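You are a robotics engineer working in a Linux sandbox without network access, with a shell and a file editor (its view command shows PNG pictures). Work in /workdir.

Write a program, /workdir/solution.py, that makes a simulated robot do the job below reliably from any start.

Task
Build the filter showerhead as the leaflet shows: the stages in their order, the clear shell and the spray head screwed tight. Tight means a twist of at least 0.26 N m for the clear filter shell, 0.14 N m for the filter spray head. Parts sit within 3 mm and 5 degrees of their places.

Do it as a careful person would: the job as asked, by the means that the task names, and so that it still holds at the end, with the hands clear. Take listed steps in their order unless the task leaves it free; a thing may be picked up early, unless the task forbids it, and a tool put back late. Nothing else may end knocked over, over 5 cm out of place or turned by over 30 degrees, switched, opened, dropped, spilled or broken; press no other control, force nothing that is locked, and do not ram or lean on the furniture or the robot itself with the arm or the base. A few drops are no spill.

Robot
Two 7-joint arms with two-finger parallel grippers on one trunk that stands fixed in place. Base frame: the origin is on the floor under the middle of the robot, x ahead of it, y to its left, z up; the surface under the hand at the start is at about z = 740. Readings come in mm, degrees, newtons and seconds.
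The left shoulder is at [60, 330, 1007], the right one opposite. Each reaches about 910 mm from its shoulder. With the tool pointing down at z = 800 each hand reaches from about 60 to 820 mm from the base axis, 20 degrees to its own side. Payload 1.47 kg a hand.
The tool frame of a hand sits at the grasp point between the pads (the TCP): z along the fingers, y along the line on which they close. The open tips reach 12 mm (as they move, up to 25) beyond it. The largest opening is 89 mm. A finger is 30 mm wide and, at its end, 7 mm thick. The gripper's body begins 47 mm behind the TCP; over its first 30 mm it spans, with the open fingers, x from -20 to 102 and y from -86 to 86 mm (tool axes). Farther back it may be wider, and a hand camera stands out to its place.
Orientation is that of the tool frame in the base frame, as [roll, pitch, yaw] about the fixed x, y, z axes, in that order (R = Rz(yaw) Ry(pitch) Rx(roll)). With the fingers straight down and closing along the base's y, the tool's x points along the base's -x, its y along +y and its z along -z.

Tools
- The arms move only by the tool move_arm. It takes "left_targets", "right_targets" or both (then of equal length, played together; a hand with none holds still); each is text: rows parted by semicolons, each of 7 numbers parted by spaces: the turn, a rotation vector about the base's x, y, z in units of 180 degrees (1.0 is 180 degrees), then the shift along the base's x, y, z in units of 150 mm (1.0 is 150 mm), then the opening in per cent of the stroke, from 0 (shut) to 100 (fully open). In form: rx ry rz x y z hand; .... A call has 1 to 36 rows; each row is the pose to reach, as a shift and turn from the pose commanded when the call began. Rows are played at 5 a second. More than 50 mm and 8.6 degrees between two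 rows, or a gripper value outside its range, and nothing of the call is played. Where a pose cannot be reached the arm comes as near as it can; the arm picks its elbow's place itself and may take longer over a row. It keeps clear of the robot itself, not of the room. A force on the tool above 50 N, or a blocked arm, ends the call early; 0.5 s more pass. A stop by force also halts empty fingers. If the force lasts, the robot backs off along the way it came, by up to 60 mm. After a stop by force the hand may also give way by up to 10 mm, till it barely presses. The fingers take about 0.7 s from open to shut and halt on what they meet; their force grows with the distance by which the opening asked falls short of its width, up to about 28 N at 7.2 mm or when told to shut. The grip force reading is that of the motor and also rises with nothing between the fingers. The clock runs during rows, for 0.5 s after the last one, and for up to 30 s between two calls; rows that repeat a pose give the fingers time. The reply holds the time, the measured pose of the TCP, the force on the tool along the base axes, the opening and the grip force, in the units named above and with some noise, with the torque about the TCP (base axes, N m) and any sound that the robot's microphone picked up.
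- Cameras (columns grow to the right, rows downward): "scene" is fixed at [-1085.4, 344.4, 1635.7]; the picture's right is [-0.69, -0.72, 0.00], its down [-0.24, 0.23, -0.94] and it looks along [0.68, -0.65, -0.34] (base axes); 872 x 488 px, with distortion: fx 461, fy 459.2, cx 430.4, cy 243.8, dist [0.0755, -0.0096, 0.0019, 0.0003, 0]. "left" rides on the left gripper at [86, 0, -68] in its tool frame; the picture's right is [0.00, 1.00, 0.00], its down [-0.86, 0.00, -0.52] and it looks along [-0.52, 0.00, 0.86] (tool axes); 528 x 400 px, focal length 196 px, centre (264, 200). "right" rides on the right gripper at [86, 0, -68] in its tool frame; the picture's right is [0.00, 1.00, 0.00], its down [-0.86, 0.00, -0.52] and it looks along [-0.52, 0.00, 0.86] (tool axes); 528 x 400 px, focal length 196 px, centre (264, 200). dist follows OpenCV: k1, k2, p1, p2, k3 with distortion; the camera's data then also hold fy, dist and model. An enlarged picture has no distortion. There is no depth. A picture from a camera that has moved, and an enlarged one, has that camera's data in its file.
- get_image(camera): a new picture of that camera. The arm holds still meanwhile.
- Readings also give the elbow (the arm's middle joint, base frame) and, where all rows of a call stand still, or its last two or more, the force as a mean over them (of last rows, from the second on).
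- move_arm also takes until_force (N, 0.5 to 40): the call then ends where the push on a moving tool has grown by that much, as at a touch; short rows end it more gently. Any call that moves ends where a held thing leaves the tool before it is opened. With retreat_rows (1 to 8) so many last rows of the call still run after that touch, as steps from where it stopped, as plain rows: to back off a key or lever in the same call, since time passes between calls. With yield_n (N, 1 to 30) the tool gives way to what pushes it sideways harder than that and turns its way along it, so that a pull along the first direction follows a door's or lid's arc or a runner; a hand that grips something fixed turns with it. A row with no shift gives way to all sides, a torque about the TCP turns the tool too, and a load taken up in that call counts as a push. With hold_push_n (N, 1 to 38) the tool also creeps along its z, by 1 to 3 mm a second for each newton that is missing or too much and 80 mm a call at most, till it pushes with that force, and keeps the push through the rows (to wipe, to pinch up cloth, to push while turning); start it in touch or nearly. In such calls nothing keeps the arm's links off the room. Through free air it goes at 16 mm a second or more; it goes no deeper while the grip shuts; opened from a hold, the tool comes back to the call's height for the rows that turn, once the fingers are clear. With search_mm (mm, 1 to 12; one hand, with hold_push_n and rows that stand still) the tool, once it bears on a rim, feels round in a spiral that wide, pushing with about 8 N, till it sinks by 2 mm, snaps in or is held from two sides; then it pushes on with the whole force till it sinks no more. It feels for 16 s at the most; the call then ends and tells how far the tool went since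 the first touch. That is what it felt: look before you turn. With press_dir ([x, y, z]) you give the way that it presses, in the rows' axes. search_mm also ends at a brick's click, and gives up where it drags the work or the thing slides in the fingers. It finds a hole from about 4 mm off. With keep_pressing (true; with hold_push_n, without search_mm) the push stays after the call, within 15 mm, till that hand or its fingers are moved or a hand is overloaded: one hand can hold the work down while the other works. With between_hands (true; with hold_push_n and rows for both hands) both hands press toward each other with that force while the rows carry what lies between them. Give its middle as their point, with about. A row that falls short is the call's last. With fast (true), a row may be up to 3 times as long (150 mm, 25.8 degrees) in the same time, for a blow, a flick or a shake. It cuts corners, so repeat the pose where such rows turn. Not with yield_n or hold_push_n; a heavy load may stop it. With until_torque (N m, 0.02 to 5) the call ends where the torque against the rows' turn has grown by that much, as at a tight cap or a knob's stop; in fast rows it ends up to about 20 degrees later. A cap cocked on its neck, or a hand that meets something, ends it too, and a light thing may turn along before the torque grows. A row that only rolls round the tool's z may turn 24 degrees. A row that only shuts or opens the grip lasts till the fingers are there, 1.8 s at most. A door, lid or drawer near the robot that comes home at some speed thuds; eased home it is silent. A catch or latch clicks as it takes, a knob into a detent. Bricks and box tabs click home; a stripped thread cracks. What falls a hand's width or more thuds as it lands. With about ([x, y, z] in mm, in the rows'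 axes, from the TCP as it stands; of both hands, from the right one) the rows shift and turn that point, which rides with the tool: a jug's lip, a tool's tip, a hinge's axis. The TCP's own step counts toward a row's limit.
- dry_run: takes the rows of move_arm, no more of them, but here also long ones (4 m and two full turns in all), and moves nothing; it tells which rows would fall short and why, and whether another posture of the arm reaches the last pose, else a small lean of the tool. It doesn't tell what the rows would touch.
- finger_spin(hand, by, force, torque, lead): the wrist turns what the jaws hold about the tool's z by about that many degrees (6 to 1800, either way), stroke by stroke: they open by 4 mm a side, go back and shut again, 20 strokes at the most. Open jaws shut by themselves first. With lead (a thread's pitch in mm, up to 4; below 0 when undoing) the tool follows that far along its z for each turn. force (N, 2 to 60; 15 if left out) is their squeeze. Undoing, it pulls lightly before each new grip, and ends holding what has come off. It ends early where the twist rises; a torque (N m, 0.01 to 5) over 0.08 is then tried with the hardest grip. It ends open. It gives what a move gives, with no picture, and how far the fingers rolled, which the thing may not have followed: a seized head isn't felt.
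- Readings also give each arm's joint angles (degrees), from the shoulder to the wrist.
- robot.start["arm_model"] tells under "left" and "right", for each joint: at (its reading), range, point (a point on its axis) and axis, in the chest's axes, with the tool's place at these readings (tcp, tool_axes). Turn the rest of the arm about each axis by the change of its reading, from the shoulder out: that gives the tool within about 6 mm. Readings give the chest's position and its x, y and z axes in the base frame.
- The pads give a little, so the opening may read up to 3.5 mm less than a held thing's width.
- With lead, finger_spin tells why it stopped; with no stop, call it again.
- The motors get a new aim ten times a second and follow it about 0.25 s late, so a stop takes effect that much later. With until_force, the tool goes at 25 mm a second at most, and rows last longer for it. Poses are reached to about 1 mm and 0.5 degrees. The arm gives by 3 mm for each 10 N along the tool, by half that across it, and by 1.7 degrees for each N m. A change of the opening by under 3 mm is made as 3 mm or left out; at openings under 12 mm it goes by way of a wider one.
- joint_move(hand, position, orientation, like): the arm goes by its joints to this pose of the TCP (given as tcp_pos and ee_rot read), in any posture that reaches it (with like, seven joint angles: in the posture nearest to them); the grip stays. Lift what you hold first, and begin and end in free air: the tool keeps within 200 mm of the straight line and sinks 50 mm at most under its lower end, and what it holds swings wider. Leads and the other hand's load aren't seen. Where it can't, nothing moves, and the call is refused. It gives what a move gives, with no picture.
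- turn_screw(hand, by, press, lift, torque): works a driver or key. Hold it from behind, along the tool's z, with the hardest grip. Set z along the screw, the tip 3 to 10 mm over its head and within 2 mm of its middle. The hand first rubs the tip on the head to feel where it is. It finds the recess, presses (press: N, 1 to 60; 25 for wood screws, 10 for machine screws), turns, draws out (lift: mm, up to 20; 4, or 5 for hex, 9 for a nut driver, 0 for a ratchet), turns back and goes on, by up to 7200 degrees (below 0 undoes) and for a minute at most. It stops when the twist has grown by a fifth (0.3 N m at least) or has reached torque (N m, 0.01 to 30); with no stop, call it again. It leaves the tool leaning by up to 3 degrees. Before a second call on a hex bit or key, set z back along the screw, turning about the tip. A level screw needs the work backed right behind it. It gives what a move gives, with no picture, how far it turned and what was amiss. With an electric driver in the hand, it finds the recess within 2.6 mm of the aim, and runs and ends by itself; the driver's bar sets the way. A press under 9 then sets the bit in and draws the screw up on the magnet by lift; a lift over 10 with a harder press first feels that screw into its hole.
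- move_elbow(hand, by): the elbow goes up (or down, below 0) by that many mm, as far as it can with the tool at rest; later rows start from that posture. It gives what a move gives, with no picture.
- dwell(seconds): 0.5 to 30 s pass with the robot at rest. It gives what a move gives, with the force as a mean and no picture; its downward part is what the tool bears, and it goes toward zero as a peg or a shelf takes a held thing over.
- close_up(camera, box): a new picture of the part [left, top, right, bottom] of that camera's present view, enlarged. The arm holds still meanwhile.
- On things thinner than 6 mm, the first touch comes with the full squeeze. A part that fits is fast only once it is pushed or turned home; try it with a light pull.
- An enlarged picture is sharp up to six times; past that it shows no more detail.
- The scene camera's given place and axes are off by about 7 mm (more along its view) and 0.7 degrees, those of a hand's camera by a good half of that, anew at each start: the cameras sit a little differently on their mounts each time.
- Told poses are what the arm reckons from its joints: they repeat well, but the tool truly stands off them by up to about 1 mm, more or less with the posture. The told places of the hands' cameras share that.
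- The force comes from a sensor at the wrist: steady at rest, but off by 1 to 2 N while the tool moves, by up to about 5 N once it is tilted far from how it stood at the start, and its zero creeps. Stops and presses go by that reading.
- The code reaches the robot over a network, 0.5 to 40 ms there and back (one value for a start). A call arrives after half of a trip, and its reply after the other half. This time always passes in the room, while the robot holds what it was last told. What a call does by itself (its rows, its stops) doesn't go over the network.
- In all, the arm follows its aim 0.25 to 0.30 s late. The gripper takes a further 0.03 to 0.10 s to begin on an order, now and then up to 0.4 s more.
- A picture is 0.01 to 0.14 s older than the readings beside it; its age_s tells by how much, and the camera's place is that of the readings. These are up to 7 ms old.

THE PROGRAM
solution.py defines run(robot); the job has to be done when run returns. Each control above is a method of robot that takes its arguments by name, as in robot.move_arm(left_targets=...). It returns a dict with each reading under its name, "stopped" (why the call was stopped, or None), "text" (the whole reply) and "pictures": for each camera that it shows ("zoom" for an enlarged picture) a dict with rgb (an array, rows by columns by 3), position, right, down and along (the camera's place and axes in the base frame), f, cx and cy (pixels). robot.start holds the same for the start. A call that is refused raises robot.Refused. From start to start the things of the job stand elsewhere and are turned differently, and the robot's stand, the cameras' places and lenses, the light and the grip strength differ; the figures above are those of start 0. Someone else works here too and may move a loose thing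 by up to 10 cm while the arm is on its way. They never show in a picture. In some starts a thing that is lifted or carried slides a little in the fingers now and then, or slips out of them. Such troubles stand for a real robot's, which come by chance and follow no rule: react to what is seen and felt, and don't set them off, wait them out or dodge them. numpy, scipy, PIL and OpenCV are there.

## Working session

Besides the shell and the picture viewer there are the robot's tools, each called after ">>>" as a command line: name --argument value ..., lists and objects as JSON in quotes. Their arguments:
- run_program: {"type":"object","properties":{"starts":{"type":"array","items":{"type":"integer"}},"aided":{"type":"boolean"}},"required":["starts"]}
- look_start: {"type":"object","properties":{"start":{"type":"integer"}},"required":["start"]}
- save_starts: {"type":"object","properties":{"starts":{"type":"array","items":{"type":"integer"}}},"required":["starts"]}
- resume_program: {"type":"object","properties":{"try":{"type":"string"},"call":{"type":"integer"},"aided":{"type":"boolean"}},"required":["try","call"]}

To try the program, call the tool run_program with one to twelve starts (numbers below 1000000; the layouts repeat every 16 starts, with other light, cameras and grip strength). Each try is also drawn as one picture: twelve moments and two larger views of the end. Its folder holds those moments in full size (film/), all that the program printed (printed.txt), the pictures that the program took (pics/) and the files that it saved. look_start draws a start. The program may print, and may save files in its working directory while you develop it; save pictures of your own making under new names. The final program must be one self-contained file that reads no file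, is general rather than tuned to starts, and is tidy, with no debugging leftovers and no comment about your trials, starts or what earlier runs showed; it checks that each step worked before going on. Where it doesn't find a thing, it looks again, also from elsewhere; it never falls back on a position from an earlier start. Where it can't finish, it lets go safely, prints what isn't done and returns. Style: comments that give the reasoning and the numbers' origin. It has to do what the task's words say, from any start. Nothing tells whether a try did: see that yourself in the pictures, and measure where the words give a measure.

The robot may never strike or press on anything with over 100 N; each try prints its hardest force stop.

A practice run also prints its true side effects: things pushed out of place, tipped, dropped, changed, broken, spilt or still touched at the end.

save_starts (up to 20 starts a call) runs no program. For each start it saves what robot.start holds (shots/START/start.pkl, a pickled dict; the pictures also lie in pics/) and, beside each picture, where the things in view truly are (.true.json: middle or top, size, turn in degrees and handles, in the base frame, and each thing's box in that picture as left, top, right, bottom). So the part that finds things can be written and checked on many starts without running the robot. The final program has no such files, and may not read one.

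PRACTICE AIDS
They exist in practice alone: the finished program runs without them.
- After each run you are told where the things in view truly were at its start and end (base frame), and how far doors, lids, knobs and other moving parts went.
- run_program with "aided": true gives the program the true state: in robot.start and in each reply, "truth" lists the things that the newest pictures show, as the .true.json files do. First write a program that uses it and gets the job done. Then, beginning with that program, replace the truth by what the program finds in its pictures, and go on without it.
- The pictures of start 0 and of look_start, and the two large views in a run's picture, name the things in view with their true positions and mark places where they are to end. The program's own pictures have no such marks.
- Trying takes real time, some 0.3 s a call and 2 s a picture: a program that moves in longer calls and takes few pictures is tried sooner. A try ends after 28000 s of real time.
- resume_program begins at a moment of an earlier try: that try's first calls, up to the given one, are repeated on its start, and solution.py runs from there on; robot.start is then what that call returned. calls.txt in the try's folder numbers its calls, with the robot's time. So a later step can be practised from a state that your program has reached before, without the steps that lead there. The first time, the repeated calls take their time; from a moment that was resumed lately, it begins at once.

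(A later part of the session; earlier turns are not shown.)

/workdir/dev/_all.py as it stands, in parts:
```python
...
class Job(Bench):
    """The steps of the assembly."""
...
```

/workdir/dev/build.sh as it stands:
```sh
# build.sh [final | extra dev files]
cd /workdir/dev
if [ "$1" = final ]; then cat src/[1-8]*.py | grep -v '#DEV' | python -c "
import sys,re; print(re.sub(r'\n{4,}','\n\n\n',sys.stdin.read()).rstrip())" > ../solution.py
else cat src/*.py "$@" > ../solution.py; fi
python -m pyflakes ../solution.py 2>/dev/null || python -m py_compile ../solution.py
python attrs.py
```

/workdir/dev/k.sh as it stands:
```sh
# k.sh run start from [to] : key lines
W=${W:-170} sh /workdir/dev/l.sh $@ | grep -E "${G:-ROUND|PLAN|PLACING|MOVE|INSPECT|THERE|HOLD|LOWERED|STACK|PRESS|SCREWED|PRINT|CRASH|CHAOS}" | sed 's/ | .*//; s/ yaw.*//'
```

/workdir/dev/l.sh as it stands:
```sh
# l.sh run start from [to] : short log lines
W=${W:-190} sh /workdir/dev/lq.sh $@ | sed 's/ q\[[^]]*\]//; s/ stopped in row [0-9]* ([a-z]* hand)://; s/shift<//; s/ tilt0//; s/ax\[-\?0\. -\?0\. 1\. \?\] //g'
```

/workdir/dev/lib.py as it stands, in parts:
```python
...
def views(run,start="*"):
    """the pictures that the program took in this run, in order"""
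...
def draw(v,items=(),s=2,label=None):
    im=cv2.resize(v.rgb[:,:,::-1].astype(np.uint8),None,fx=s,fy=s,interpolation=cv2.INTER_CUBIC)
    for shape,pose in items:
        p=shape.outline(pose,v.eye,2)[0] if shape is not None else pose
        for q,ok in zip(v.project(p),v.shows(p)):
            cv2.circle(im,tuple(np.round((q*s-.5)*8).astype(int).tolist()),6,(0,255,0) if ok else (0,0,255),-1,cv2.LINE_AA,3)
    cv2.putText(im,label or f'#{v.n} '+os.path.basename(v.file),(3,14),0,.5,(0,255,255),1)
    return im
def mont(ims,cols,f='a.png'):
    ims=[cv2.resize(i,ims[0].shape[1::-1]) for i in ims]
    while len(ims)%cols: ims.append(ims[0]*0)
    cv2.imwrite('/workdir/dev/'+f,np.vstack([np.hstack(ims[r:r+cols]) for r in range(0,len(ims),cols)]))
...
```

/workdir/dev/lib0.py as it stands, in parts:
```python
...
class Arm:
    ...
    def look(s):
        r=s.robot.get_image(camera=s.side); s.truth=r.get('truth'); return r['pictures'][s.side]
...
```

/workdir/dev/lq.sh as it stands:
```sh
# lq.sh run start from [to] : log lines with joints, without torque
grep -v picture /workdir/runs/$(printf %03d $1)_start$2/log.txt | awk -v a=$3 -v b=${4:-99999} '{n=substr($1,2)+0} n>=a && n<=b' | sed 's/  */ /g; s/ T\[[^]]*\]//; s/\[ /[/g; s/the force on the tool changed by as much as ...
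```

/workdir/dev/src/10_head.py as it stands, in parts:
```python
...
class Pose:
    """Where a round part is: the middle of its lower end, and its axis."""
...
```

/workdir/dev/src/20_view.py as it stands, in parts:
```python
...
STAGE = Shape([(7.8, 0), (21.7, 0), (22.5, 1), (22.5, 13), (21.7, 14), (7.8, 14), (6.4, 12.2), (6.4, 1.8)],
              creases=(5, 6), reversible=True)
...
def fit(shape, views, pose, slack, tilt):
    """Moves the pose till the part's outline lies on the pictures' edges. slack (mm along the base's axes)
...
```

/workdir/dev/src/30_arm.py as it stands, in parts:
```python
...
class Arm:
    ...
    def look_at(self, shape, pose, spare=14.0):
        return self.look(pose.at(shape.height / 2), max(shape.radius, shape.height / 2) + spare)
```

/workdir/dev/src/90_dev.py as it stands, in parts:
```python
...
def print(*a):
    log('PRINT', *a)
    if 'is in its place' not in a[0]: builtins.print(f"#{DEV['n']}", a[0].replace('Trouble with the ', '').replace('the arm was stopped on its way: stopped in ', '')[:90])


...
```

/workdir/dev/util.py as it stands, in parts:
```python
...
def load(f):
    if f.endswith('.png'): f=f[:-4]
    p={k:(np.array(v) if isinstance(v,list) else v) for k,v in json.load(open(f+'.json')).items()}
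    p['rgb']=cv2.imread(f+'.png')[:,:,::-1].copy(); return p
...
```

```bash
cd /workdir; for s in 100 101; do echo == $s;  sh dev/k.sh 66 $s 541 | tail -22; cat runs/066_start$s/printed.txt | tail -20 | cut -c1-600; done
```

```text
== 100
#587 STACK spray head [0.75 1.02 -1.21] [612.4 -61.3 882.4] ax[-0.02 0. 1. ] q0.14 ERR[-11.2 84.7 134.9] true tilt 180
#590 STACK spray head [-0.15 -0.98 8.55] [611.5 -63.3 892.2] ax[0.01 -0. 1. ] q0.13 ERR[-11.2 82.7 144.7] true tilt 180
#592 STACK spray head [1.85 -1.09 11.32] [613.5 -63.4 894.9] ax[-0.02 0. 1. ] q0.19 ERR[-10.2 82.7 147.4] true tilt 180
#598 MOVE spray head [677. -288.6 762.1] ax[0. 0.97 0.26] q0.00
#599 PLAN spray head right 120 hold [38.4 0. -11.2] ax[-0.87 0. 0.5 ] q0.00 winding 90 gap 75.6
#601 INSPECT spray head [624.2 -145.3 811.3] ax[-0. -0.01 -1. ] q0.76 -> [624.1 -145.7 812.7] ax[0. -0. -1.] q0.70 ERR[1.1 0.3 0.2] true tilt 180
#607 THERE [0.09 0.28 -0. ] [624.2 -145.4 812.7] ax[0. 0. -1.] q0.87 ERR[1.3 0.6 0.2] true tilt 180
#625 MOVE spray head [678. -256.2 747.6] q0.00
#626 PLAN spray head right 74 hold [-55.1 0. 26. ] ax[0.97 0. -0.26] q0.00 winding 92 gap 75.6
#628 INSPECT spray head [678.5 -288.1 762.1] ax[0.04 0.97 0.25] q0.71 -> [679. -288.2 762.2] ax[0.04 0.97 0.25] q0.88 ERR[1.2 0.3 -0.8] true tilt 76
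#632 THERE [0.19 0.06 0. ] [679.2 -288.1 762.2] ax[0.04 0.97 0.25] q0.93 ERR[1.4 0.3 -0.8] true tilt 76
#645 PLAN spray head right 14 hold [0. 0. 64.] ax[0. 0. -1.] q0.00 winding 90 gap 75.6
#647 INSPECT spray head [678.7 -256. 747.5] q0.81 -> [678.8 -256.1 747.7] q0.89 ERR[0.8 0.9 0.2] true tilt 0
#653 THERE [0.1 0.06 -0.06] [678.9 -256. 747.6] q0.91 ERR[0.9 1. 0.1] true tilt 0
#655 PLACING spray head 10 winding 90 fall 0.0
#659 HOLD spray head [611.7 -63.1 923.1] q0.91 -> [611.5 -62.8 923.4] ax[0.01 -0. 1. ] q0.91 ERR[0.9 1.2 -0.1] true tilt 1
#668 LOWERED spray head short 0.4 ERR[1.4 0.6 -0.4] true tilt 0
#725 SCREWED spray head left -0.11 zero -0.01 [0. 0.11 0.13 0.14 0.15 0.15 0.16 0.16 0.18 0.18 0.2 0.21 0.22 0.21 0.23 0.21 0.24 0.21 0.23 0.22 0.26] ERR[1.2 0.6 0.1] tru
#727 PRINT The spray head is tightened with 0.26 N m.
#729 STACK spray head [-0.67 0.51 0.58] [610.5 -61.9 884.2] q0.74 ERR[0.6 1.1 0.7] true tilt 0
#729 PRINT The spray head is in its place.
#729 PRINT The showerhead is built.
The showerhead is built.
730 calls 168 pictures 2650 s, cpu 286
== 101
#601 STACK spray head [0.21 -0.93 16.58] [469.5 -90.7 899.6] ax[-0.01 -0. 1. ] q0.10 ERR[56.3 -70.8 152.1] true tilt 180
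#603 STACK spray head [-1.12 0.1 3.71] [468.2 -89.7 886.8] q0.16 ERR[55.3 -69.8 139.2] true tilt 180
#623 ROUND spray head [413. -19.7 813. ] ax[-0. -0. -1.] q0.53 ERR[-0.1 0.3 0.5] true tilt 180
#623 MOVE spray head [532.1 -317.2 761.5] ax[0. 0.97 0.26] q0.00
#623 PLAN spray head right 143 hold [38.4 0. -11.2] ax[-0.87 0. 0.5 ] q0.00 winding 225 gap 75.6
#625 INSPECT spray head [413. -19.7 813. ] ax[-0. -0. -1.] q0.53 -> [412.5 -20.6 812.1] ax[0. -0. -1.] q0.69 ERR[-0.4 -0.6 -0.4] true tilt 180
#632 THERE [0.15 0.21 0.31] [412.7 -20.4 812.4] ax[-0. 0. -1.] q0.76 ERR[-0.3 -0.3 -0.1] true tilt 180
#659 MOVE spray head [531.1 -285.8 747. ] q0.00
#660 PLAN spray head right 73 hold [-40.3 0. 51.6] ax[0.71 0. -0.71] q0.00 winding 90 gap 75.6
#662 INSPECT spray head [532.1 -317.2 761.5] ax[0. 0.97 0.26] q0.00 -> [531.1 -318.7 761.8] ax[0.01 0.97 0.26] q0.87 ERR[-0.5 -0.3 0.1] true tilt 75
#666 THERE [0.57 0.38 0.04] [531.7 -318.3 761.8] ax[0.01 0.97 0.26] q0.95 ERR[0. 0.1 0.2] true tilt 75
#681 PLAN spray head right 13 hold [0. 0. 64.] ax[0. 0. -1.] q0.00 winding 90 gap 75.6
#683 INSPECT spray head [532.7 -286.6 747.4] q0.82 -> [532.8 -286.8 747.9] q0.88 ERR[-0.2 0.2 0.4] true tilt 0
#686 THERE [-0.26 0.09 -0.24] [532.6 -286.7 747.6] q0.87 ERR[-0.4 0.3 0.1] true tilt 0
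#688 PLACING spray head 9 winding 90 fall 0.0
#692 HOLD spray head [469.2 -90.4 922.8] q0.87 -> [468.6 -90.3 923.1] ax[0.01 0. 1. ] q0.87 ERR[0. -0.3 -0.4] true tilt 1
#696 LOWERED spray head short 0.9 ERR[0.5 0.1 -0.6] true tilt 0
#750 SCREWED spray head left -0.12 zero -0.01 [0.01 0.11 0.14 0.12 0.16 0.15 0.17 0.18 0.18 0.19 0.18 0.2 0.2 0.22 0.22 0.23 0.23 0.23 0.23 0.23 0.24 0.3 ] ERR[0.1 -0.1 -
#752 PRINT The spray head is tightened with 0.30 N m.
#754 STACK spray head [0.16 0.07 0.5 ] [469.3 -90. 883.5] q0.74 ERR[0.4 0. 0. ] true tilt 0
#754 PRINT The spray head is in its place.
#754 PRINT The showerhead is built.
The showerhead is built.
755 calls 212 pictures 2557 s, cpu 165
```

```bash
cd /workdir; python - <<'E'
import pickle
for s in (100,101,103):
    V=pickle.load(open(f'runs/066_start{s}/views.pkl','rb'))
    last=None
    print('==',s)
    for v in V:
        t=v['truths'].get('restrictor')
        if t and (last is None or t['centre']!=last):
            print(v['n'],v['why'],t['n'],t['centre'],t['tilt']); last=t['centre']
    print('last seen', t['n'], V[-1]['n'])
E
```

```text
== 100
3 find_board 3 [431.0, -201.0, 757.0] 0
499 seen_on_stack 499 [431.0, -200.0, 757.0] 0
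520 seen_on_stack 520 [432.0, -224.0, 755.0] 90
547 locate_stack 547 [511.0, -183.0, 922.0] 1
549 check_hold 549 [612.0, -63.0, 922.0] 1
563 seen_on_stack 563 [611.0, -63.0, 895.0] 0
587 seen_on_stack 587 [435.0, -243.0, 755.0] 90
last seen 729 729
== 101
3 find_board 3 [377.0, -28.0, 757.0] 0
508 seen_on_stack 508 [508.0, -277.0, 755.0] 90
531 locate_stack 531 [468.0, -207.0, 991.0] 113
533 check_hold 533 [469.0, -91.0, 920.0] 2
541 seen_on_stack 541 [469.0, -90.0, 895.0] 0
598 seen_on_stack 598 [386.0, -68.0, 755.0] 90
last seen 754 754
== 103
3 find_board 3 [376.0, -269.0, 749.0] 0
485 locate_stack 485 [568.0, -39.0, 922.0] 0
487 check_hold 487 [570.0, -40.0, 922.0] 0
494 seen_on_stack 494 [569.0, -41.0, 895.0] 0
last seen 570 570
```

```bash
cd /workdir; sh dev/l.sh 66 100 563 592 | cut -c1-200
```

```text
#563 STACK restrictor [0.02 -0.98 -0.47] [611.7 -63.1 885.2] q0.93 ERR[0.7 -0.1 -0.8] true tilt 0 yaw 78.0 True
#563 PRINT The restrictor is in its place.
#564 follow<travel<survey<fetch r t1066 p[519.5 -357.9 1087.7] w90 tilt28 F[0.2 -0.9 0. ] op21.1 g0.0
#565 follow<travel<survey<fetch l t1069 p[520.5 231.6 1087.7] w90 tilt28 F[-0.3 0.1 -0.9] op52.8 g0.0
#567 frame [586.65 -63.57 747.63] 1.04 72 1.0
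#567 still spray head 0.6 4.7
#567 still spray head 0.89 1.3
#568 follow<travel<park<use l t1072 p[329.6 430.9 1067.1] w60 F[-0.4 -0.4 -0.7] op52.8 g0.1
#568 PLAN spray head right 66 hold [15. 0. 62.] ax[-0.26 0. -0.97] q0.00 winding 210 gap 75.6
#569 follow<travel<pick<fetch r t1078 p[675. -84.5 881.4] w210 tilt15 F[0. -0.9 -0.2] op75.7 g0.0
#570 INSPECT spray head [673.5 -83.7 747.6] q0.88 -> [673.3 -83.4 747.7] q0.90 ERR[0.3 0.5 0.2] true tilt 0 yaw 10.0
#571 follow<settle<pick<fetch r t1079 p[674.4 -84.4 871.9] w210 tilt15 F[-0.1 -0.9 -0.1] op75.7 g0.1
#572 lower<pick<fetch r t1082 p[675.1 -84.7 811.5] w210 tilt15 F[-0.2 -1. 0. ] op75.7 g0.0
#573 THERE [0.23 -0.23 -0.2 ] [673.6 -83.7 747.5] q0.81 ERR[0.5 0.3 0. ] true tilt 0 yaw 10.0
#574 grip<pick<fetch r t1084 p[675. -84.6 811.8] w210 tilt15 F[-0.1 -0.9 0. ] op57.6 g27.9
#575 pick<fetch r t1085 p[674.7 -84.7 831.9] w210 tilt15 F[0. -0.9 -1. ] op57.6 g27.8
#575 PLACING spray head 22 winding 90 fall 0.0
#576 follow<travel<vantage<locate_stack r t1120 p[631.1 -166. 977.3] w128 tilt12 F[0. -1. -0.9] op57.6 g27.7
#577 follow<travel<vantage<locate_stack r t1122 p[611.2 -204.3 1008.1] w90 tilt25 F[-0.3 -1.3 -1.2] op57.6 g27.1
#578 LOCATE [0.04 0.77 -0.3 ] [611.7 -63. 747.3] ax[0. 0.01 1. ] q0.82 ERR[1.7 0.4 -0.7] true tilt 0 yaw -32.0
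#579 follow<travel<insert r t1125 p[611.7 -60.1 988.3] w90 tilt15 F[-0.3 -1. -1. ] op57.6 g27.7
#580 HOLD spray head [611.8 -61.7 924. ] q0.81 -> [611.8 -61.7 924.3] q0.78 ERR[0.8 0.1 -0.2] true tilt 0 yaw 130.0 | [611.8 -61.7 924.3] q0.78 [6
#581 _check<insert r t1126 p[611.6 -60.3 984.4] w90 tilt15 F[-0.2 -0.8 -0.7] op57.6 g27.8
#581 CHAOS spray head over
#582 _drop<_check<insert r t1127 p[610.7 -82.9 983.7] w90 tilt1 F[-0.2 -0.9 -0.6] op57.6 g27.8
#583 grip<_drop<_check r t1129 p[611.8 -82.9 983.4] w90 tilt1 F[-0.2 -1.1 0.1] op67.1 g0.0 heard: thud
#583 PRINT Trouble with the spray head: chaos.
#584 grip<let_go r t1130 p[611.8 -82.9 983.4] w90 tilt1 F[-0.2 -1. 0. ] op73.3 g0.0
#585 let_go r t1132 p[611.6 -82.7 1052.5] w90 tilt1 F[0. -0.9 -0.1] op73.3 g0.0
#586 follow<travel<vantage<seen_on_stack r t1134 p[580.8 2.6 1040.7] w65 tilt15 F[-0.2 -0.9 0.1] op73.3 g0.0
#587 STACK spray head [0.75 1.02 -1.21] [612.4 -61.3 882.4] ax[-0.02 0. 1. ] q0.14 ERR[-11.2 84.7 134.9] true tilt 180 yaw -137.0 False
#588 follow<travel<vantage<seen_on_stack r t1147 p[600.4 -62.5 1049.7] w195 tilt6 F[0. -1.1 -0.2] op73.3 g0.1
#589 follow<travel<vantage<seen_on_stack r t1150 p[612.4 -99.5 1054.5] w270 F[-0.1 -0.9 0. ] op73.3 g0.1
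#590 STACK spray head [-0.15 -0.98 8.55] [611.5 -63.3 892.2] ax[0.01 -0. 1. ] q0.13 ERR[-11.2 82.7 144.7] true tilt 180 yaw -137.0 False
#591 follow<travel<vantage<seen_on_stack r t1155 p[649.1 -62. 1054.9] w180 F[-0.1 -1. 0. ] op73.3 g0.1
#592 STACK spray head [1.85 -1.09 11.32] [613.5 -63.4 894.9] ax[-0.02 0. 1. ] q0.19 ERR[-10.2 82.7 147.4] true tilt 180 yaw -137.0 False
```

```bash
cd /workdir; for s in 96 98 106; do echo == $s;  sh dev/k.sh 66 $s 1 | tail -22; done
```

```text
== 96
#385 PRINT Trouble with the copper stage: it is no longer between the fingers.
#390 PLAN copper stage right 34 hold [0. 0. 26.3] ax[0. 0. -1.] q0.00 winding 90 gap 62.9
#392 INSPECT copper stage [657.7 -64.1 747.1] q0.92 -> [657.6 -64.1 747. ] q0.92 ERR[0.6 -0.1 -1. ] true tilt 0
#395 THERE [-1.88 -0.34 -0.03] [655.7 -64.4 747. ] q0.15 ERR[-1.3 -0.4 -1. ] true tilt 0
#395 PRINT Trouble with the copper stage: it is no longer between the fingers.
#400 PLAN copper stage right 34 hold [0. 0. 26.3] ax[0. 0. -1.] q0.00 winding 90 gap 62.9
#402 INSPECT copper stage [657.6 -64.1 747. ] q0.92 -> [657.9 -63.9 747.4] q0.92 ERR[0.9 0.1 -0.6] true tilt 0
#405 THERE [-0.82 -0.64 0.02] [657.1 -64.6 747.4] q0.10 ERR[0.1 -0.6 -0.6] true tilt 0
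#405 PRINT Trouble with the copper stage: it is no longer between the fingers.
#410 PLAN copper stage right 34 hold [0. 0. 26.3] ax[0. 0. -1.] q0.00 winding 90 gap 62.9
#412 INSPECT copper stage [657.9 -63.9 747.4] q0.92 -> [657.9 -63.9 747.2] q0.93 ERR[0.9 0.1 -0.8] true tilt 0
#415 THERE [0.19 -0.97 0.03] [658. -64.9 747.2] q0.10 ERR[1. -0.9 -0.8] true tilt 0
#415 PRINT Trouble with the copper stage: it is no longer between the fingers.
#420 PLAN copper stage right 34 hold [0. 0. 26.3] ax[0. 0. -1.] q0.00 winding 90 gap 62.9
#422 INSPECT copper stage [657.9 -63.9 747.2] q0.93 -> [657.4 -63.8 747.4] q0.93 ERR[0.4 0.2 -0.6] true tilt 0
#427 THERE [-0.3 0.1 -0.02] [657.1 -63.7 747.3] q0.12 ERR[0.1 0.3 -0.7] true tilt 0
#427 PRINT Trouble with the copper stage: it is no longer between the fingers.
#432 PLAN copper stage right 34 hold [0. 0. 26.3] ax[0. 0. -1.] q0.00 winding 90 gap 62.9
#434 INSPECT copper stage [657.4 -63.8 747.4] q0.93 -> [657.7 -63.7 747.5] q0.93 ERR[0.7 0.3 -0.5] true tilt 0
#439 THERE [-1.12 -0.76 0.02] [656.5 -64.5 747.5] q0.13 ERR[-0.5 -0.5 -0.5] true tilt 0
#439 PRINT Trouble with the copper stage: it is no longer between the fingers.
#439 PRINT Stopped: the copper stage can't be put in its place. Not in place: copper stage, carbon stage, mineral stage, upper screen, shell, restrictor, spray head.
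== 98
#374 PRINT Trouble with the copper stage: it is no longer between the fingers.
#379 PLAN copper stage right 59 hold [0. 0. 26.3] ax[0. 0. -1.] q0.00 winding 135 gap 62.9
#381 INSPECT copper stage [603.5 -233.3 747.3] q0.99 -> [603.6 -233.1 747.3] q0.99 ERR[-0.4 -0.1 -0.7] true tilt 0
#384 THERE [-1.16 0.91 0.01] [602.5 -232.2 747.3] q0.21 ERR[-1.5 0.8 -0.7] true tilt 0
#384 PRINT Trouble with the copper stage: it is no longer between the fingers.
#389 PLAN copper stage right 59 hold [0. 0. 26.3] ax[0. 0. -1.] q0.00 winding 135 gap 62.9
#391 INSPECT copper stage [603.6 -233.1 747.3] q0.99 -> [603.5 -233.2 747.3] q0.99 ERR[-0.5 -0.2 -0.7] true tilt 0
#396 THERE [0.28 0.21 -0.01] [603.8 -233. 747.3] q0.18 ERR[-0.2 0. -0.7] true tilt 0
#396 PRINT Trouble with the copper stage: it is no longer between the fingers.
#401 PLAN copper stage right 59 hold [0. 0. 26.3] ax[0. 0. -1.] q0.00 winding 135 gap 62.9
#403 INSPECT copper stage [603.5 -233.2 747.3] q0.99 -> [603.6 -233.2 747.3] q0.99 ERR[-0.4 -0.2 -0.7] true tilt 0
#409 THERE [0.23 0.69 -0.02] [603.9 -232.5 747.3] q0.22 ERR[-0.1 0.5 -0.7] true tilt 0
#409 PRINT Trouble with the copper stage: it is no longer between the fingers.
#414 PLAN copper stage right 59 hold [0. 0. 26.3] ax[0. 0. -1.] q0.00 winding 135 gap 62.9
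#416 INSPECT copper stage [603.6 -233.2 747.3] q0.99 -> [603.3 -233.2 747.3] q0.99 ERR[-0.7 -0.2 -0.7] true tilt 0
#419 THERE [-0.71 -0.09 -0. ] [602.6 -233.3 747.3] q0.16 ERR[-1.4 -0.3 -0.7] true tilt 0
#419 PRINT Trouble with the copper stage: it is no longer between the fingers.
#424 PLAN copper stage right 59 hold [0. 0. 26.3] ax[0. 0. -1.] q0.00 winding 135 gap 62.9
#426 INSPECT copper stage [603.3 -233.2 747.3] q0.99 -> [603.6 -233.4 747.3] q0.96 ERR[-0.4 -0.4 -0.7] true tilt 0
#429 THERE [0.18 0.25 0. ] [603.8 -233.1 747.3] q0.20 ERR[-0.2 -0.1 -0.7] true tilt 0
#429 PRINT Trouble with the copper stage: it is no longer between the fingers.
#429 PRINT Stopped: the copper stage can't be put in its place. Not in place: copper stage, carbon stage, mineral stage, upper screen, shell, restrictor, spray head.
== 106
#67 PLAN base left 24 hold [0. 0. 90.] ax[0. 0. -1.] q0.00 winding 90 gap 30
#69 INSPECT base [504.3 -42.3 748. ] q0.73 -> [504.6 -42.8 748.4] q0.87 ERR[-0.3 0.2 0.4] true tilt 0
#73 THERE [0.31 0.2 0.03] [505. -42.6 748.4] ax[0. -0.01 1. ] q0.86 ERR[-0. 0.1 0.4] true tilt 0
#75 PLACING base 11 winding 83 fall 0.0
#79 HOLD base [519.3 59.5 783.6] q0.86 -> [518.8 59.9 783.8] ax[-0. -0.01 1. ] q0.87 ERR[-0.4 -0.6 0.8] true tilt 0
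#80 CHAOS base over
#82 PRINT Trouble with the base: chaos.
#86 STACK base [0.45 1.12 11.27] [519.3 61.3 758.9] ax[0.01 0. 1. ] q0.49 ERR[-0.9 -7.6 1.9] true tilt 10
#89 STACK base [-0.19 -0.96 7.11] [518.7 59.2 754.8] ax[0.02 -0.01 1. ] q0.56 ERR[-1.3 -10.2 -2.2] true tilt 10
#89 PRESS left [15, 195]
#94 PRINT Trouble with the base: the robot refused a move (-0.22523 is not a number from 0 to 100).
#95 PRINT Trouble with the base: the robot refused a move (-0.22523 is not a number from 0 to 100).
#96 PRINT Trouble with the base: the robot refused a move (-0.22523 is not a number from 0 to 100).
#97 PRINT Trouble with the base: the robot refused a move (-0.22523 is not a number from 0 to 100).
#98 PRINT Trouble with the base: the robot refused a move (-0.22523 is not a number from 0 to 100).
#99 PRINT Trouble with the base: the robot refused a move (-0.22523 is not a number from 0 to 100).
#100 PRINT Trouble with the base: the robot refused a move (-0.22523 is not a number from 0 to 100).
#101 PRINT Trouble with the base: the robot refused a move (-0.22523 is not a number from 0 to 100).
#101 PRINT Stopped: the base can't be put in its place. Not in place: base, seal, lower screen, cotton stage, copper stage, carbon stage, mineral stage, upper screen, she
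#102 PRINT The hands may not be clear: the robot refused a move (-0.22523 is not a number from 0 to 100).
```

```bash
cd /workdir; for s in 96 98; do echo == $s;  sh dev/k.sh 66 $s 1 | grep -n -E "copper|THERE" | head -30 | cut -c1-170; done; sh dev/l.sh 66 96 388 396;  grep -h THERE runs/063*/log.txt runs/054*/log.txt | sed 's/.* q\([0-9.]*\).*/\1/' | sort | uniq -c | head -30
```

```text
== 96
3:#75 THERE [-0.4 -0.3 -0.04] [439. -184.9 748. ] q0.82 ERR[0. 0.3 -0. ] true tilt 0
14:#119 THERE [-0.08 -0.2 -0.14] [563.1 -85.1 761. ] ax[-0.24 -0.41 0.88] q0.85 ERR[0.6 0.1 -0.2] true tilt 29
22:#143 THERE [-0.56 0.39 0.23] [448.5 34.9 754.5] q0.92 ERR[0.5 0.9 -0.4] true tilt 0
34:#281 THERE [-0.16 -0.08 0.2 ] [454.4 -306. 755. ] q0.67 ERR[0.4 -1. -1. ] true tilt 0
42:#307 THERE [-0.06 0.01 0.06] [646.6 -381.8 739.2] q0.90 ERR[0.6 0.2 -0.8] true tilt 0
48:#328 PLAN copper stage left 25 hold [0. 0. 26.3] ax[0. 0. -1.] q0.00 winding 30 gap 62.9
49:#330 INSPECT copper stage [664.6 129.3 746.6] q0.85 -> [665.1 129.6 746.9] q0.92 ERR[1.1 0.6 -1.1] true tilt 0
50:#338 THERE [-0.4 -0.18 0.11] [664.7 129.4 747. ] q0.91 ERR[0.7 0.4 -1. ] true tilt 0
51:#340 PLACING copper stage 15 winding 90 fall 0.0
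52:#341 CHAOS copper stage carry
53:#343 PRINT Trouble with the copper stage: chaos.
54:#347 STACK copper stage [-0.94 -0.91 0.63] [560.3 -89. 809.4] ax[-0.01 -0.01 1. ] q0.43 ERR[-96.8 -25. 61.4] true tilt 0
55:#350 STACK copper stage [0.02 1. -0.76] [561.3 -87.1 808. ] q0.42 ERR[-95.7 -23.1 60. ] true tilt 0
56:#352 STACK copper stage [0.96 -0.05 0.24] [562.2 -88.1 809. ] ax[-0. -0.01 1. ] q0.41 ERR[-94.8 -24.2 61. ] true tilt 0
57:#358 PLAN copper stage right 34 hold [0. 0. 26.3] ax[0. 0. -1.] q0.00 winding 90 gap 62.9
58:#360 INSPECT copper stage [659.1 -63.4 746.7] q0.90 -> [657.8 -64. 747.1] q0.92 ERR[0.8 0. -0.9] true tilt 0
59:#363 THERE [-1.24 -0.92 0.02] [656.5 -64.9 747.1] q0.13 ERR[-0.5 -0.9 -0.9] true tilt 0
60:#363 PRINT Trouble with the copper stage: it is no longer between the fingers.
61:#368 PLAN copper stage right 34 hold [0. 0. 26.3] ax[0. 0. -1.] q0.00 winding 90 gap 62.9
62:#370 INSPECT copper stage [657.8 -64. 747.1] q0.92 -> [657.5 -63.8 747.2] q0.92 ERR[0.5 0.2 -0.8] true tilt 0
63:#374 THERE [-0.49 -0.59 0.02] [657. -64.4 747.2] q0.11 ERR[-0. -0.4 -0.8] true tilt 0
64:#374 PRINT Trouble with the copper stage: it is no longer between the fingers.
65:#379 PLAN copper stage right 34 hold [0. 0. 26.3] ax[0. 0. -1.] q0.00 winding 90 gap 62.9
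66:#381 INSPECT copper stage [657.5 -63.8 747.2] q0.92 -> [657.7 -64.1 747.1] q0.92 ERR[0.7 -0.1 -0.9] true tilt 0
67:#385 THERE [0.16 -0.19 -0.02] [657.9 -64.3 747. ] q0.12 ERR[0.9 -0.3 -1. ] true tilt 0
68:#385 PRINT Trouble with the copper stage: it is no longer between the fingers.
69:#390 PLAN copper stage right 34 hold [0. 0. 26.3] ax[0. 0. -1.] q0.00 winding 90 gap 62.9
70:#392 INSPECT copper stage [657.7 -64.1 747.1] q0.92 -> [657.6 -64.1 747. ] q0.92 ERR[0.6 -0.1 -1. ] true tilt 0
71:#395 THERE [-1.88 -0.34 -0.03] [655.7 -64.4 747. ] q0.15 ERR[-1.3 -0.4 -1. ] true tilt 0
72:#395 PRINT Trouble with the copper stage: it is no longer between the fingers.
== 98
4:#77 THERE [0.04 -0.03 0.36] [703.8 -296.3 775.4] ax[-1. 0.09 -0.01] q0.78 ERR[0.5 -0.3 0. ] true tilt 90
7:#103 THERE [-0.05 0.08 0.05] [480.2 -146.7 748.3] ax[0. 0.01 1. ] q0.85 ERR[0.2 -0.4 0.3] true tilt 0
15:#131 THERE [-0.05 -0.08 0.04] [443.7 -17.7 754.7] q0.84 ERR[0.7 0.3 -0.2] true tilt 0
27:#268 THERE [0.2 -0.01 0.21] [446.6 72. 755.6] q0.67 ERR[0.6 -1. -0.4] true tilt 0
36:#292 THERE [0.12 0.56 0.12] [673.6 -410.4 746.9] ax[0.19 -0.26 0.95] q0.93 ERR[0.9 -0.2 -0.5] true tilt 19
42:#314 PLAN copper stage right 20 hold [0. 0. 26.3] ax[0. 0. -1.] q0.00 winding 90 gap 62.9
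43:#316 INSPECT copper stage [604.8 22.6 747.2] q0.78 -> [605.1 23.1 747.7] q0.94 ERR[0.1 0.1 -0.3] true tilt 0
44:#323 THERE [0.1 0.26 0.04] [605.2 23.4 747.8] q0.93 ERR[0.2 0.4 -0.2] true tilt 0
45:#325 PLACING copper stage 8 winding 90 fall 0.0
46:#329 HOLD copper stage [551.5 -144.3 889.6] q0.93 -> [552. -144.5 889.6] q0.93 ERR[0. -0.5 -0.4] true tilt 0
47:#330 CHAOS copper stage over
48:#332 PRINT Trouble with the copper stage: chaos.
49:#336 STACK copper stage [-0.89 0.98 0.19] [550.3 -144.2 809.5] q0.47 ERR[-53.7 88.8 61.5] true tilt 0
50:#339 STACK copper stage [-0.81 -0.98 -0.43] [550.4 -146.1 808.9] ax[0. -0.01 1. ] q0.41 ERR[-53.6 86.8 60.9] true tilt 0
51:#341 STACK copper stage [0.91 -0.15 0.66] [552.1 -145.3 810. ] ax[0.01 0. 1. ] q0.41 ERR[-51.9 87.7 62. ] true tilt 0
52:#347 PLAN copper stage right 59 hold [0. 0. 26.3] ax[0. 0. -1.] q0.00 winding 135 gap 62.9
53:#349 INSPECT copper stage [603.6 -232.8 747.2] q0.85 -> [603.6 -233.1 747.2] q0.99 ERR[-0.4 -0.1 -0.8] true tilt 0
54:#353 THERE [-0.79 0.8 -0.01] [602.8 -232.3 747.2] q0.16 ERR[-1.2 0.7 -0.8] true tilt 0
55:#353 PRINT Trouble with the copper stage: it is no longer between the fingers.
56:#358 PLAN copper stage right 59 hold [0. 0. 26.3] ax[0. 0. -1.] q0.00 winding 135 gap 62.9
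57:#360 INSPECT copper stage [603.6 -233.1 747.2] q0.99 -> [603.5 -233.2 747.3] q0.96 ERR[-0.5 -0.2 -0.7] true tilt 0
58:#363 THERE [0.22 -0. -0. ] [603.7 -233.2 747.2] q0.20 ERR[-0.3 -0.2 -0.8] true tilt 0
59:#363 PRINT Trouble with the copper stage: it is no longer between the fingers.
60:#368 PLAN copper stage right 59 hold [0. 0. 26.3] ax[0. 0. -1.] q0.00 winding 135 gap 62.9
61:#370 INSPECT copper stage [603.5 -233.2 747.3] q0.96 -> [603.5 -233.3 747.3] q0.99 ERR[-0.5 -0.3 -0.7] true tilt 0
62:#374 THERE [-0.36 -0.34 0.01] [603.2 -233.6 747.3] q0.19 ERR[-0.8 -0.6 -0.7] true tilt 0
63:#374 PRINT Trouble with the copper stage: it is no longer between the fingers.
64:#379 PLAN copper stage right 59 hold [0. 0. 26.3] ax[0. 0. -1.] q0.00 winding 135 gap 62.9
65:#381 INSPECT copper stage [603.5 -233.3 747.3] q0.99 -> [603.6 -233.1 747.3] q0.99 ERR[-0.4 -0.1 -0.7] true tilt 0
66:#384 THERE [-1.16 0.91 0.01] [602.5 -232.2 747.3] q0.21 ERR[-1.5 0.8 -0.7] true tilt 0
#389 frame [536.26 -88.54 746.77] 1.04 72 0.99
#389 still spray head 0.88 2.6
#389 still upper screen 0.99 0.0
#389 still carbon stage 0.67 4.1
#389 still carbon stage 0.86 1.3
#389 still mineral stage 0.97 1.3
#389 still restrictor 0.81 1.8
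#389 still shell 0.85 2.6
#389 still copper stage 0.73 1.3
#390 follow<travel<park<use l t698 p[329.3 430.8 1066.9] w60 F[-0.5 -0.4 0.4] op61.1 g0.1
#390 PLAN copper stage right 34 hold [0. 0. 26.3] ax[0. 0. -1.] q0.00 winding 90 gap 62.9
#391 follow<travel<pick<fetch r t702 p[657.9 -63.7 843.9] w90 F[0.2 0.2 1.3] op62.7 g0.0
#392 INSPECT copper stage [657.7 -64.1 747.1] q0.92 -> [657.6 -64.1 747. ] q0.92 ERR[0.6 -0.1 -1. ] true tilt 0 yaw -72.0
#393 follow<settle<pick<fetch r t703 p[658. -64.1 833.6] w90 F[0.1 0. 1.2] op62.7 g0.1
#394 lower<pick<fetch r t706 p[657.8 -64.7 772.9] w90 F[0.3 0.1 0.8] op62.7 g0.1
#395 THERE [-1.88 -0.34 -0.03] [655.7 -64.4 747. ] q0.15 ERR[-1.3 -0.4 -1. ] true tilt 0 yaw -72.0
#395 PRINT Trouble with the copper stage: it is no longer between the fingers.
#396 follow<travel<survey<fetch r t711 p[519.2 -383. 1087.3] w90 tilt28 F[0.6 0.3 1.3] op62.7 g0.0
      2 0.14
      1 0.20
      1 0.53
      1 0.67
      1 0.74
      1 0.77
      2 0.78
      2 0.79
      1 0.80
     10 0.81
      2 0.82
      8 0.83
     13 0.84
     17 0.85
     16 0.86
     16 0.87
     21 0.88
     21 0.89
     24 0.90
     23 0.91
     25 0.92
     21 0.93
     16 0.94
     10 0.95
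      6 0.96
      3 0.97
      1 0.98
```

```bash
cd /workdir; sed -n 390,397p runs/066_start96/calls.txt | cut -c1-200; cat dev/lib.py; cat dev/t27.py; cat dev/ed.py; cat dev/x5.py
```

```text
390 698.9 s move_arm
391 702.3 s move_arm
392 702.4 s close_up
393 703.5 s move_arm
394 706.9 s move_arm
395 707.0 s close_up
396 711.5 s move_arm
397 714.2 s move_arm
import pickle,json,glob,os,sys
_src=''.join(''.join(l for l in open(f) if 'trace(' not in l) for f in sorted(glob.glob('/workdir/dev/src/[1-8]*.py')))
open('/workdir/dev/_all.py','w').write(_src+'\nlog=print\nversus=lambda *a:""\n')
from _all import *
from util import load,proj,ortho
np.set_printoptions(suppress=True, precision=2, linewidth=200)
class Fake:
    def __init__(s,n): s.start=pickle.load(open(f'/workdir/shots/{n}/start.pkl','rb'))
def truth(n):
    T={}
    for m,c in [(m,c) for m in (n%16+16,n%16,n) for c in ('scene','left','right')]:
        for t in json.load(open(f'/workdir/shots/{m}/pics/000_{c}.true.json'))['things']:
            k=t['name'].split(); k=k[0] if k[-1]=='stage' else k[-1]
            if k=='board' and t['centre'][2]<700: continue
            if k=='screen': T.setdefault('screens',{})[t['centre'][1]>-40]=t
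            else: T[k]=t
    for i,(c,t) in enumerate(sorted(T.pop('screens').items(),key=lambda q:-q[0])): T[f'screen{i}']=t
    return T
class _A: pass
def views(run,start="*"):
    """the pictures that the program took in this run, in order"""
    d=glob.glob(f'/workdir/runs/{run:03d}_start{start}')[0]
    V=pickle.load(open(d+'/views.pkl','rb'))
    fs=sorted([f for f in glob.glob(d+'/pics/*.png')],key=lambda f:int(os.path.basename(f).split('_')[0]))[-len(V):]
    out=[]
    for f,v in zip(fs,V):
        a=_A(); a.hand=Frame(*v['hand'][:2]); a.opening=v['hand'][2]; a.offset=v.get('offset',np.zeros(3)); a.mount_error=v['mount']; a.side=v['side']
        w=View(load(f),a); w.file=f; w.n=v['n']; w.side=v['side']; w.info=v; out.append(w)
    return out
def draw(v,items=(),s=2,label=None):
    im=cv2.resize(v.rgb[:,:,::-1].astype(np.uint8),None,fx=s,fy=s,interpolation=cv2.INTER_CUBIC)
    for shape,pose in items:
        p=shape.outline(pose,v.eye,2)[0] if shape is not None else pose
        for q,ok in zip(v.project(p),v.shows(p)):
            cv2.circle(im,tuple(np.round((q*s-.5)*8).astype(int).tolist()),6,(0,255,0) if ok else (0,0,255),-1,cv2.LINE_AA,3)
    cv2.putText(im,label or f'#{v.n} '+os.path.basename(v.file),(3,14),0,.5,(0,255,255),1)
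    return im
def mont(ims,cols,f='a.png'):
    ims=[cv2.resize(i,ims[0].shape[1::-1]) for i in ims]
    while len(ims)%cols: ims.append(ims[0]*0)
    cv2.imwrite('/workdir/dev/'+f,np.vstack([np.hstack(ims[r:r+cols]) for r in range(0,len(ims),cols)]))
LEAF={0:(853,-19,-82),1:(754,7,-97),3:(820,10,-102),4:(899,-7,-94),5:(732,-96,-92),6:(749,-10,-93),7:(850,-3,-94),8:(719,-95,-98),9:(844,-38,-96),10:(822,73,-91),11:(751,8,-91),12:(893,-152,-89),13:(682,-2,-92),14:(812,-107,-82),15:(695,13,-84)}
def data(n): return views(35 if n<4 else 36,n)
def cdata(n):
    V=data(n); M=pickle.load(open('/workdir/dev/mounts.pkl','rb'))
    for v in V: v.remount(M[n,v.side])
    return V
K=kit(['cotton','copper','carbon','mineral']); KN={p.name:p for p in K}
def table_of(v):
    i=v.info; t=Table(Frame(*i['board'])); t.leaflet=Frame(*i['leaflet']); t.built=K[:i['built']]; t.loose={KN[k]:Pose(*p) for k,p in i['loose'].items()}; return t
from lib import *
ims=[]
for a in sys.argv[2:]:
    s,n=map(int,a.split(':')); v=[v for v in views(int(sys.argv[1]),s) if v.n<=n][-1]; i=v.info
    it=[(KN[i['part']].shape,Pose(*i['loose'][i['part']]))] if i['part'] in i['loose'] and i['why']!='survey' else []
    ims.append(draw(v,it,s=0.75,label=f"{s} #{v.n} {i['why']}"))
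mont(ims,4)
def sub(f,a,b,new):
    f='/workdir/dev/src/'+f; s=open(f).read(); i=s.index(a); j=s.index(b,i) if b else len(s); open(f,'w').write(s[:i]+new+s[j:])
def rep(f,a,b):
    f='/workdir/dev/src/'+f; s=open(f).read(); assert a in s,a; open(f,'w').write(s.replace(a,b))
H,V,A,P,T,L,B,J,D='10_head.py 20_view.py 30_arm.py 35_parts.py 40_table.py 50_plan.py 55_bench.py 60_job.py 90_dev.py'.split()
LAST='seal'
```

```bash
cd /workdir/dev; sed -i "s/a.side=v\['side'\]$/a.side=v['side']; a.brown=v.get('brown')/" lib.py; cat > x8.py <<'E'
def _b(self):
    part = self.parts[len(self.table.built)]
    self.arm.look(); self.arm.look_at(part.shape, self.table.loose[part]); raise SystemError
Job.build = _b
E
python resume.py 66 96 394 x8.py
```

```text
unknown attrs: []
unused: [] []
```

>>> resume_program --try "066_start96" --call 394 --aided true

```text
start 96: the program ran to its end; ended at 707 s after 2 calls; force stops 0; side effects: none; picture: runs/067_start96/film.png
truly, at the start (base frame, mm): shower filter base middle [439.0, -185.0, 809.0], turned -15.0 degrees; filter housing seal middle [448.0, 34.0, 757.0], turned -89.0 degrees; steel filter screen middle [447.0, 125.0, 758.0], turned -89.0 degrees; cotton filter stage middle [646.0, -382.0, 747.0], turned 108.0 degrees; copper filter stage middle [664.0, 129.0, 755.0], turned 54.0 degrees; carbon filter stage middle [522.0, -178.0, 755.0], turned -167.0 degrees; mineral filter stage middle [576.0, 146.0, 755.0], turned -135.0 degrees; steel filter screen middle [453.0, -305.0, 758.0], turned -89.0 degrees; flow restrictor middle [386.0, -38.0, 757.0], turned -21.0 degrees; clear filter shell middle [607.0, -228.0, 776.0], turned -129.0 degrees; filter spray head middle [654.0, -1.0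, 780.0], turned -99.0 degrees; brown work board middle [535.0, -89.0, 752.0], turned -89.0 degrees
truly, at the end (base frame, mm): shower filter base middle [561.0, -89.0, 809.0], turned -30.0 degrees; filter housing seal middle [561.0, -89.0, 780.0], turned -104.0 degrees; steel filter screen middle [447.0, 125.0, 758.0], turned -89.0 degrees; cotton filter stage middle [561.0, -88.0, 803.0], turned 113.0 degrees; copper filter stage middle [657.0, -64.0, 755.0], turned -72.0 degrees; carbon filter stage middle [523.0, -178.0, 755.0], turned -167.0 degrees; mineral filter stage middle [576.0, 147.0, 755.0], turned -135.0 degrees; steel filter screen middle [561.0, -88.0, 794.0], turned -89.0 degrees; flow restrictor middle [387.0, -38.0, 757.0], turned -21.0 degrees; clear filter shell middle [619.0, -237.0, 776.0], turned -43.0 degrees; filter spray head middle [655.0, -1.0, 780.0], turned -98.0 degrees; brown work board middle [536.0, -89.0, 752.0], turned -89.0 degrees; shower filter leaflet middle [853.0, -19.0, 873.0], turned -82.0 degrees
truly, parts that move: heated towel rail switch slides from 0 (shut) to 13 (open) mm: 0 at the start, 0 to 0 on the way, 0 at the end
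396 calls 2 pictures 1 s, cpu 1
```

```bash
cd /workdir/dev; ls ../runs/067_start96/pics | wc -l; cat > t40.py <<'E'
from lib import *
V=views(67,96); v=V[-1]; i=v.info; p=Pose(*i['loose']['copper stage'])
print(p, fit(STAGE,[v],p,(2,2,.3),.3))
mont([draw(w,[(STAGE,p)],s=1.3) for w in V],2)
E
python t40.py
```

```text
4
[657.7 -64.1 747.1] ax[-0.  0.  1.] q0.00 [656.1 -64.4 747. ] ax[-0. -0.  1.] q0.15
```

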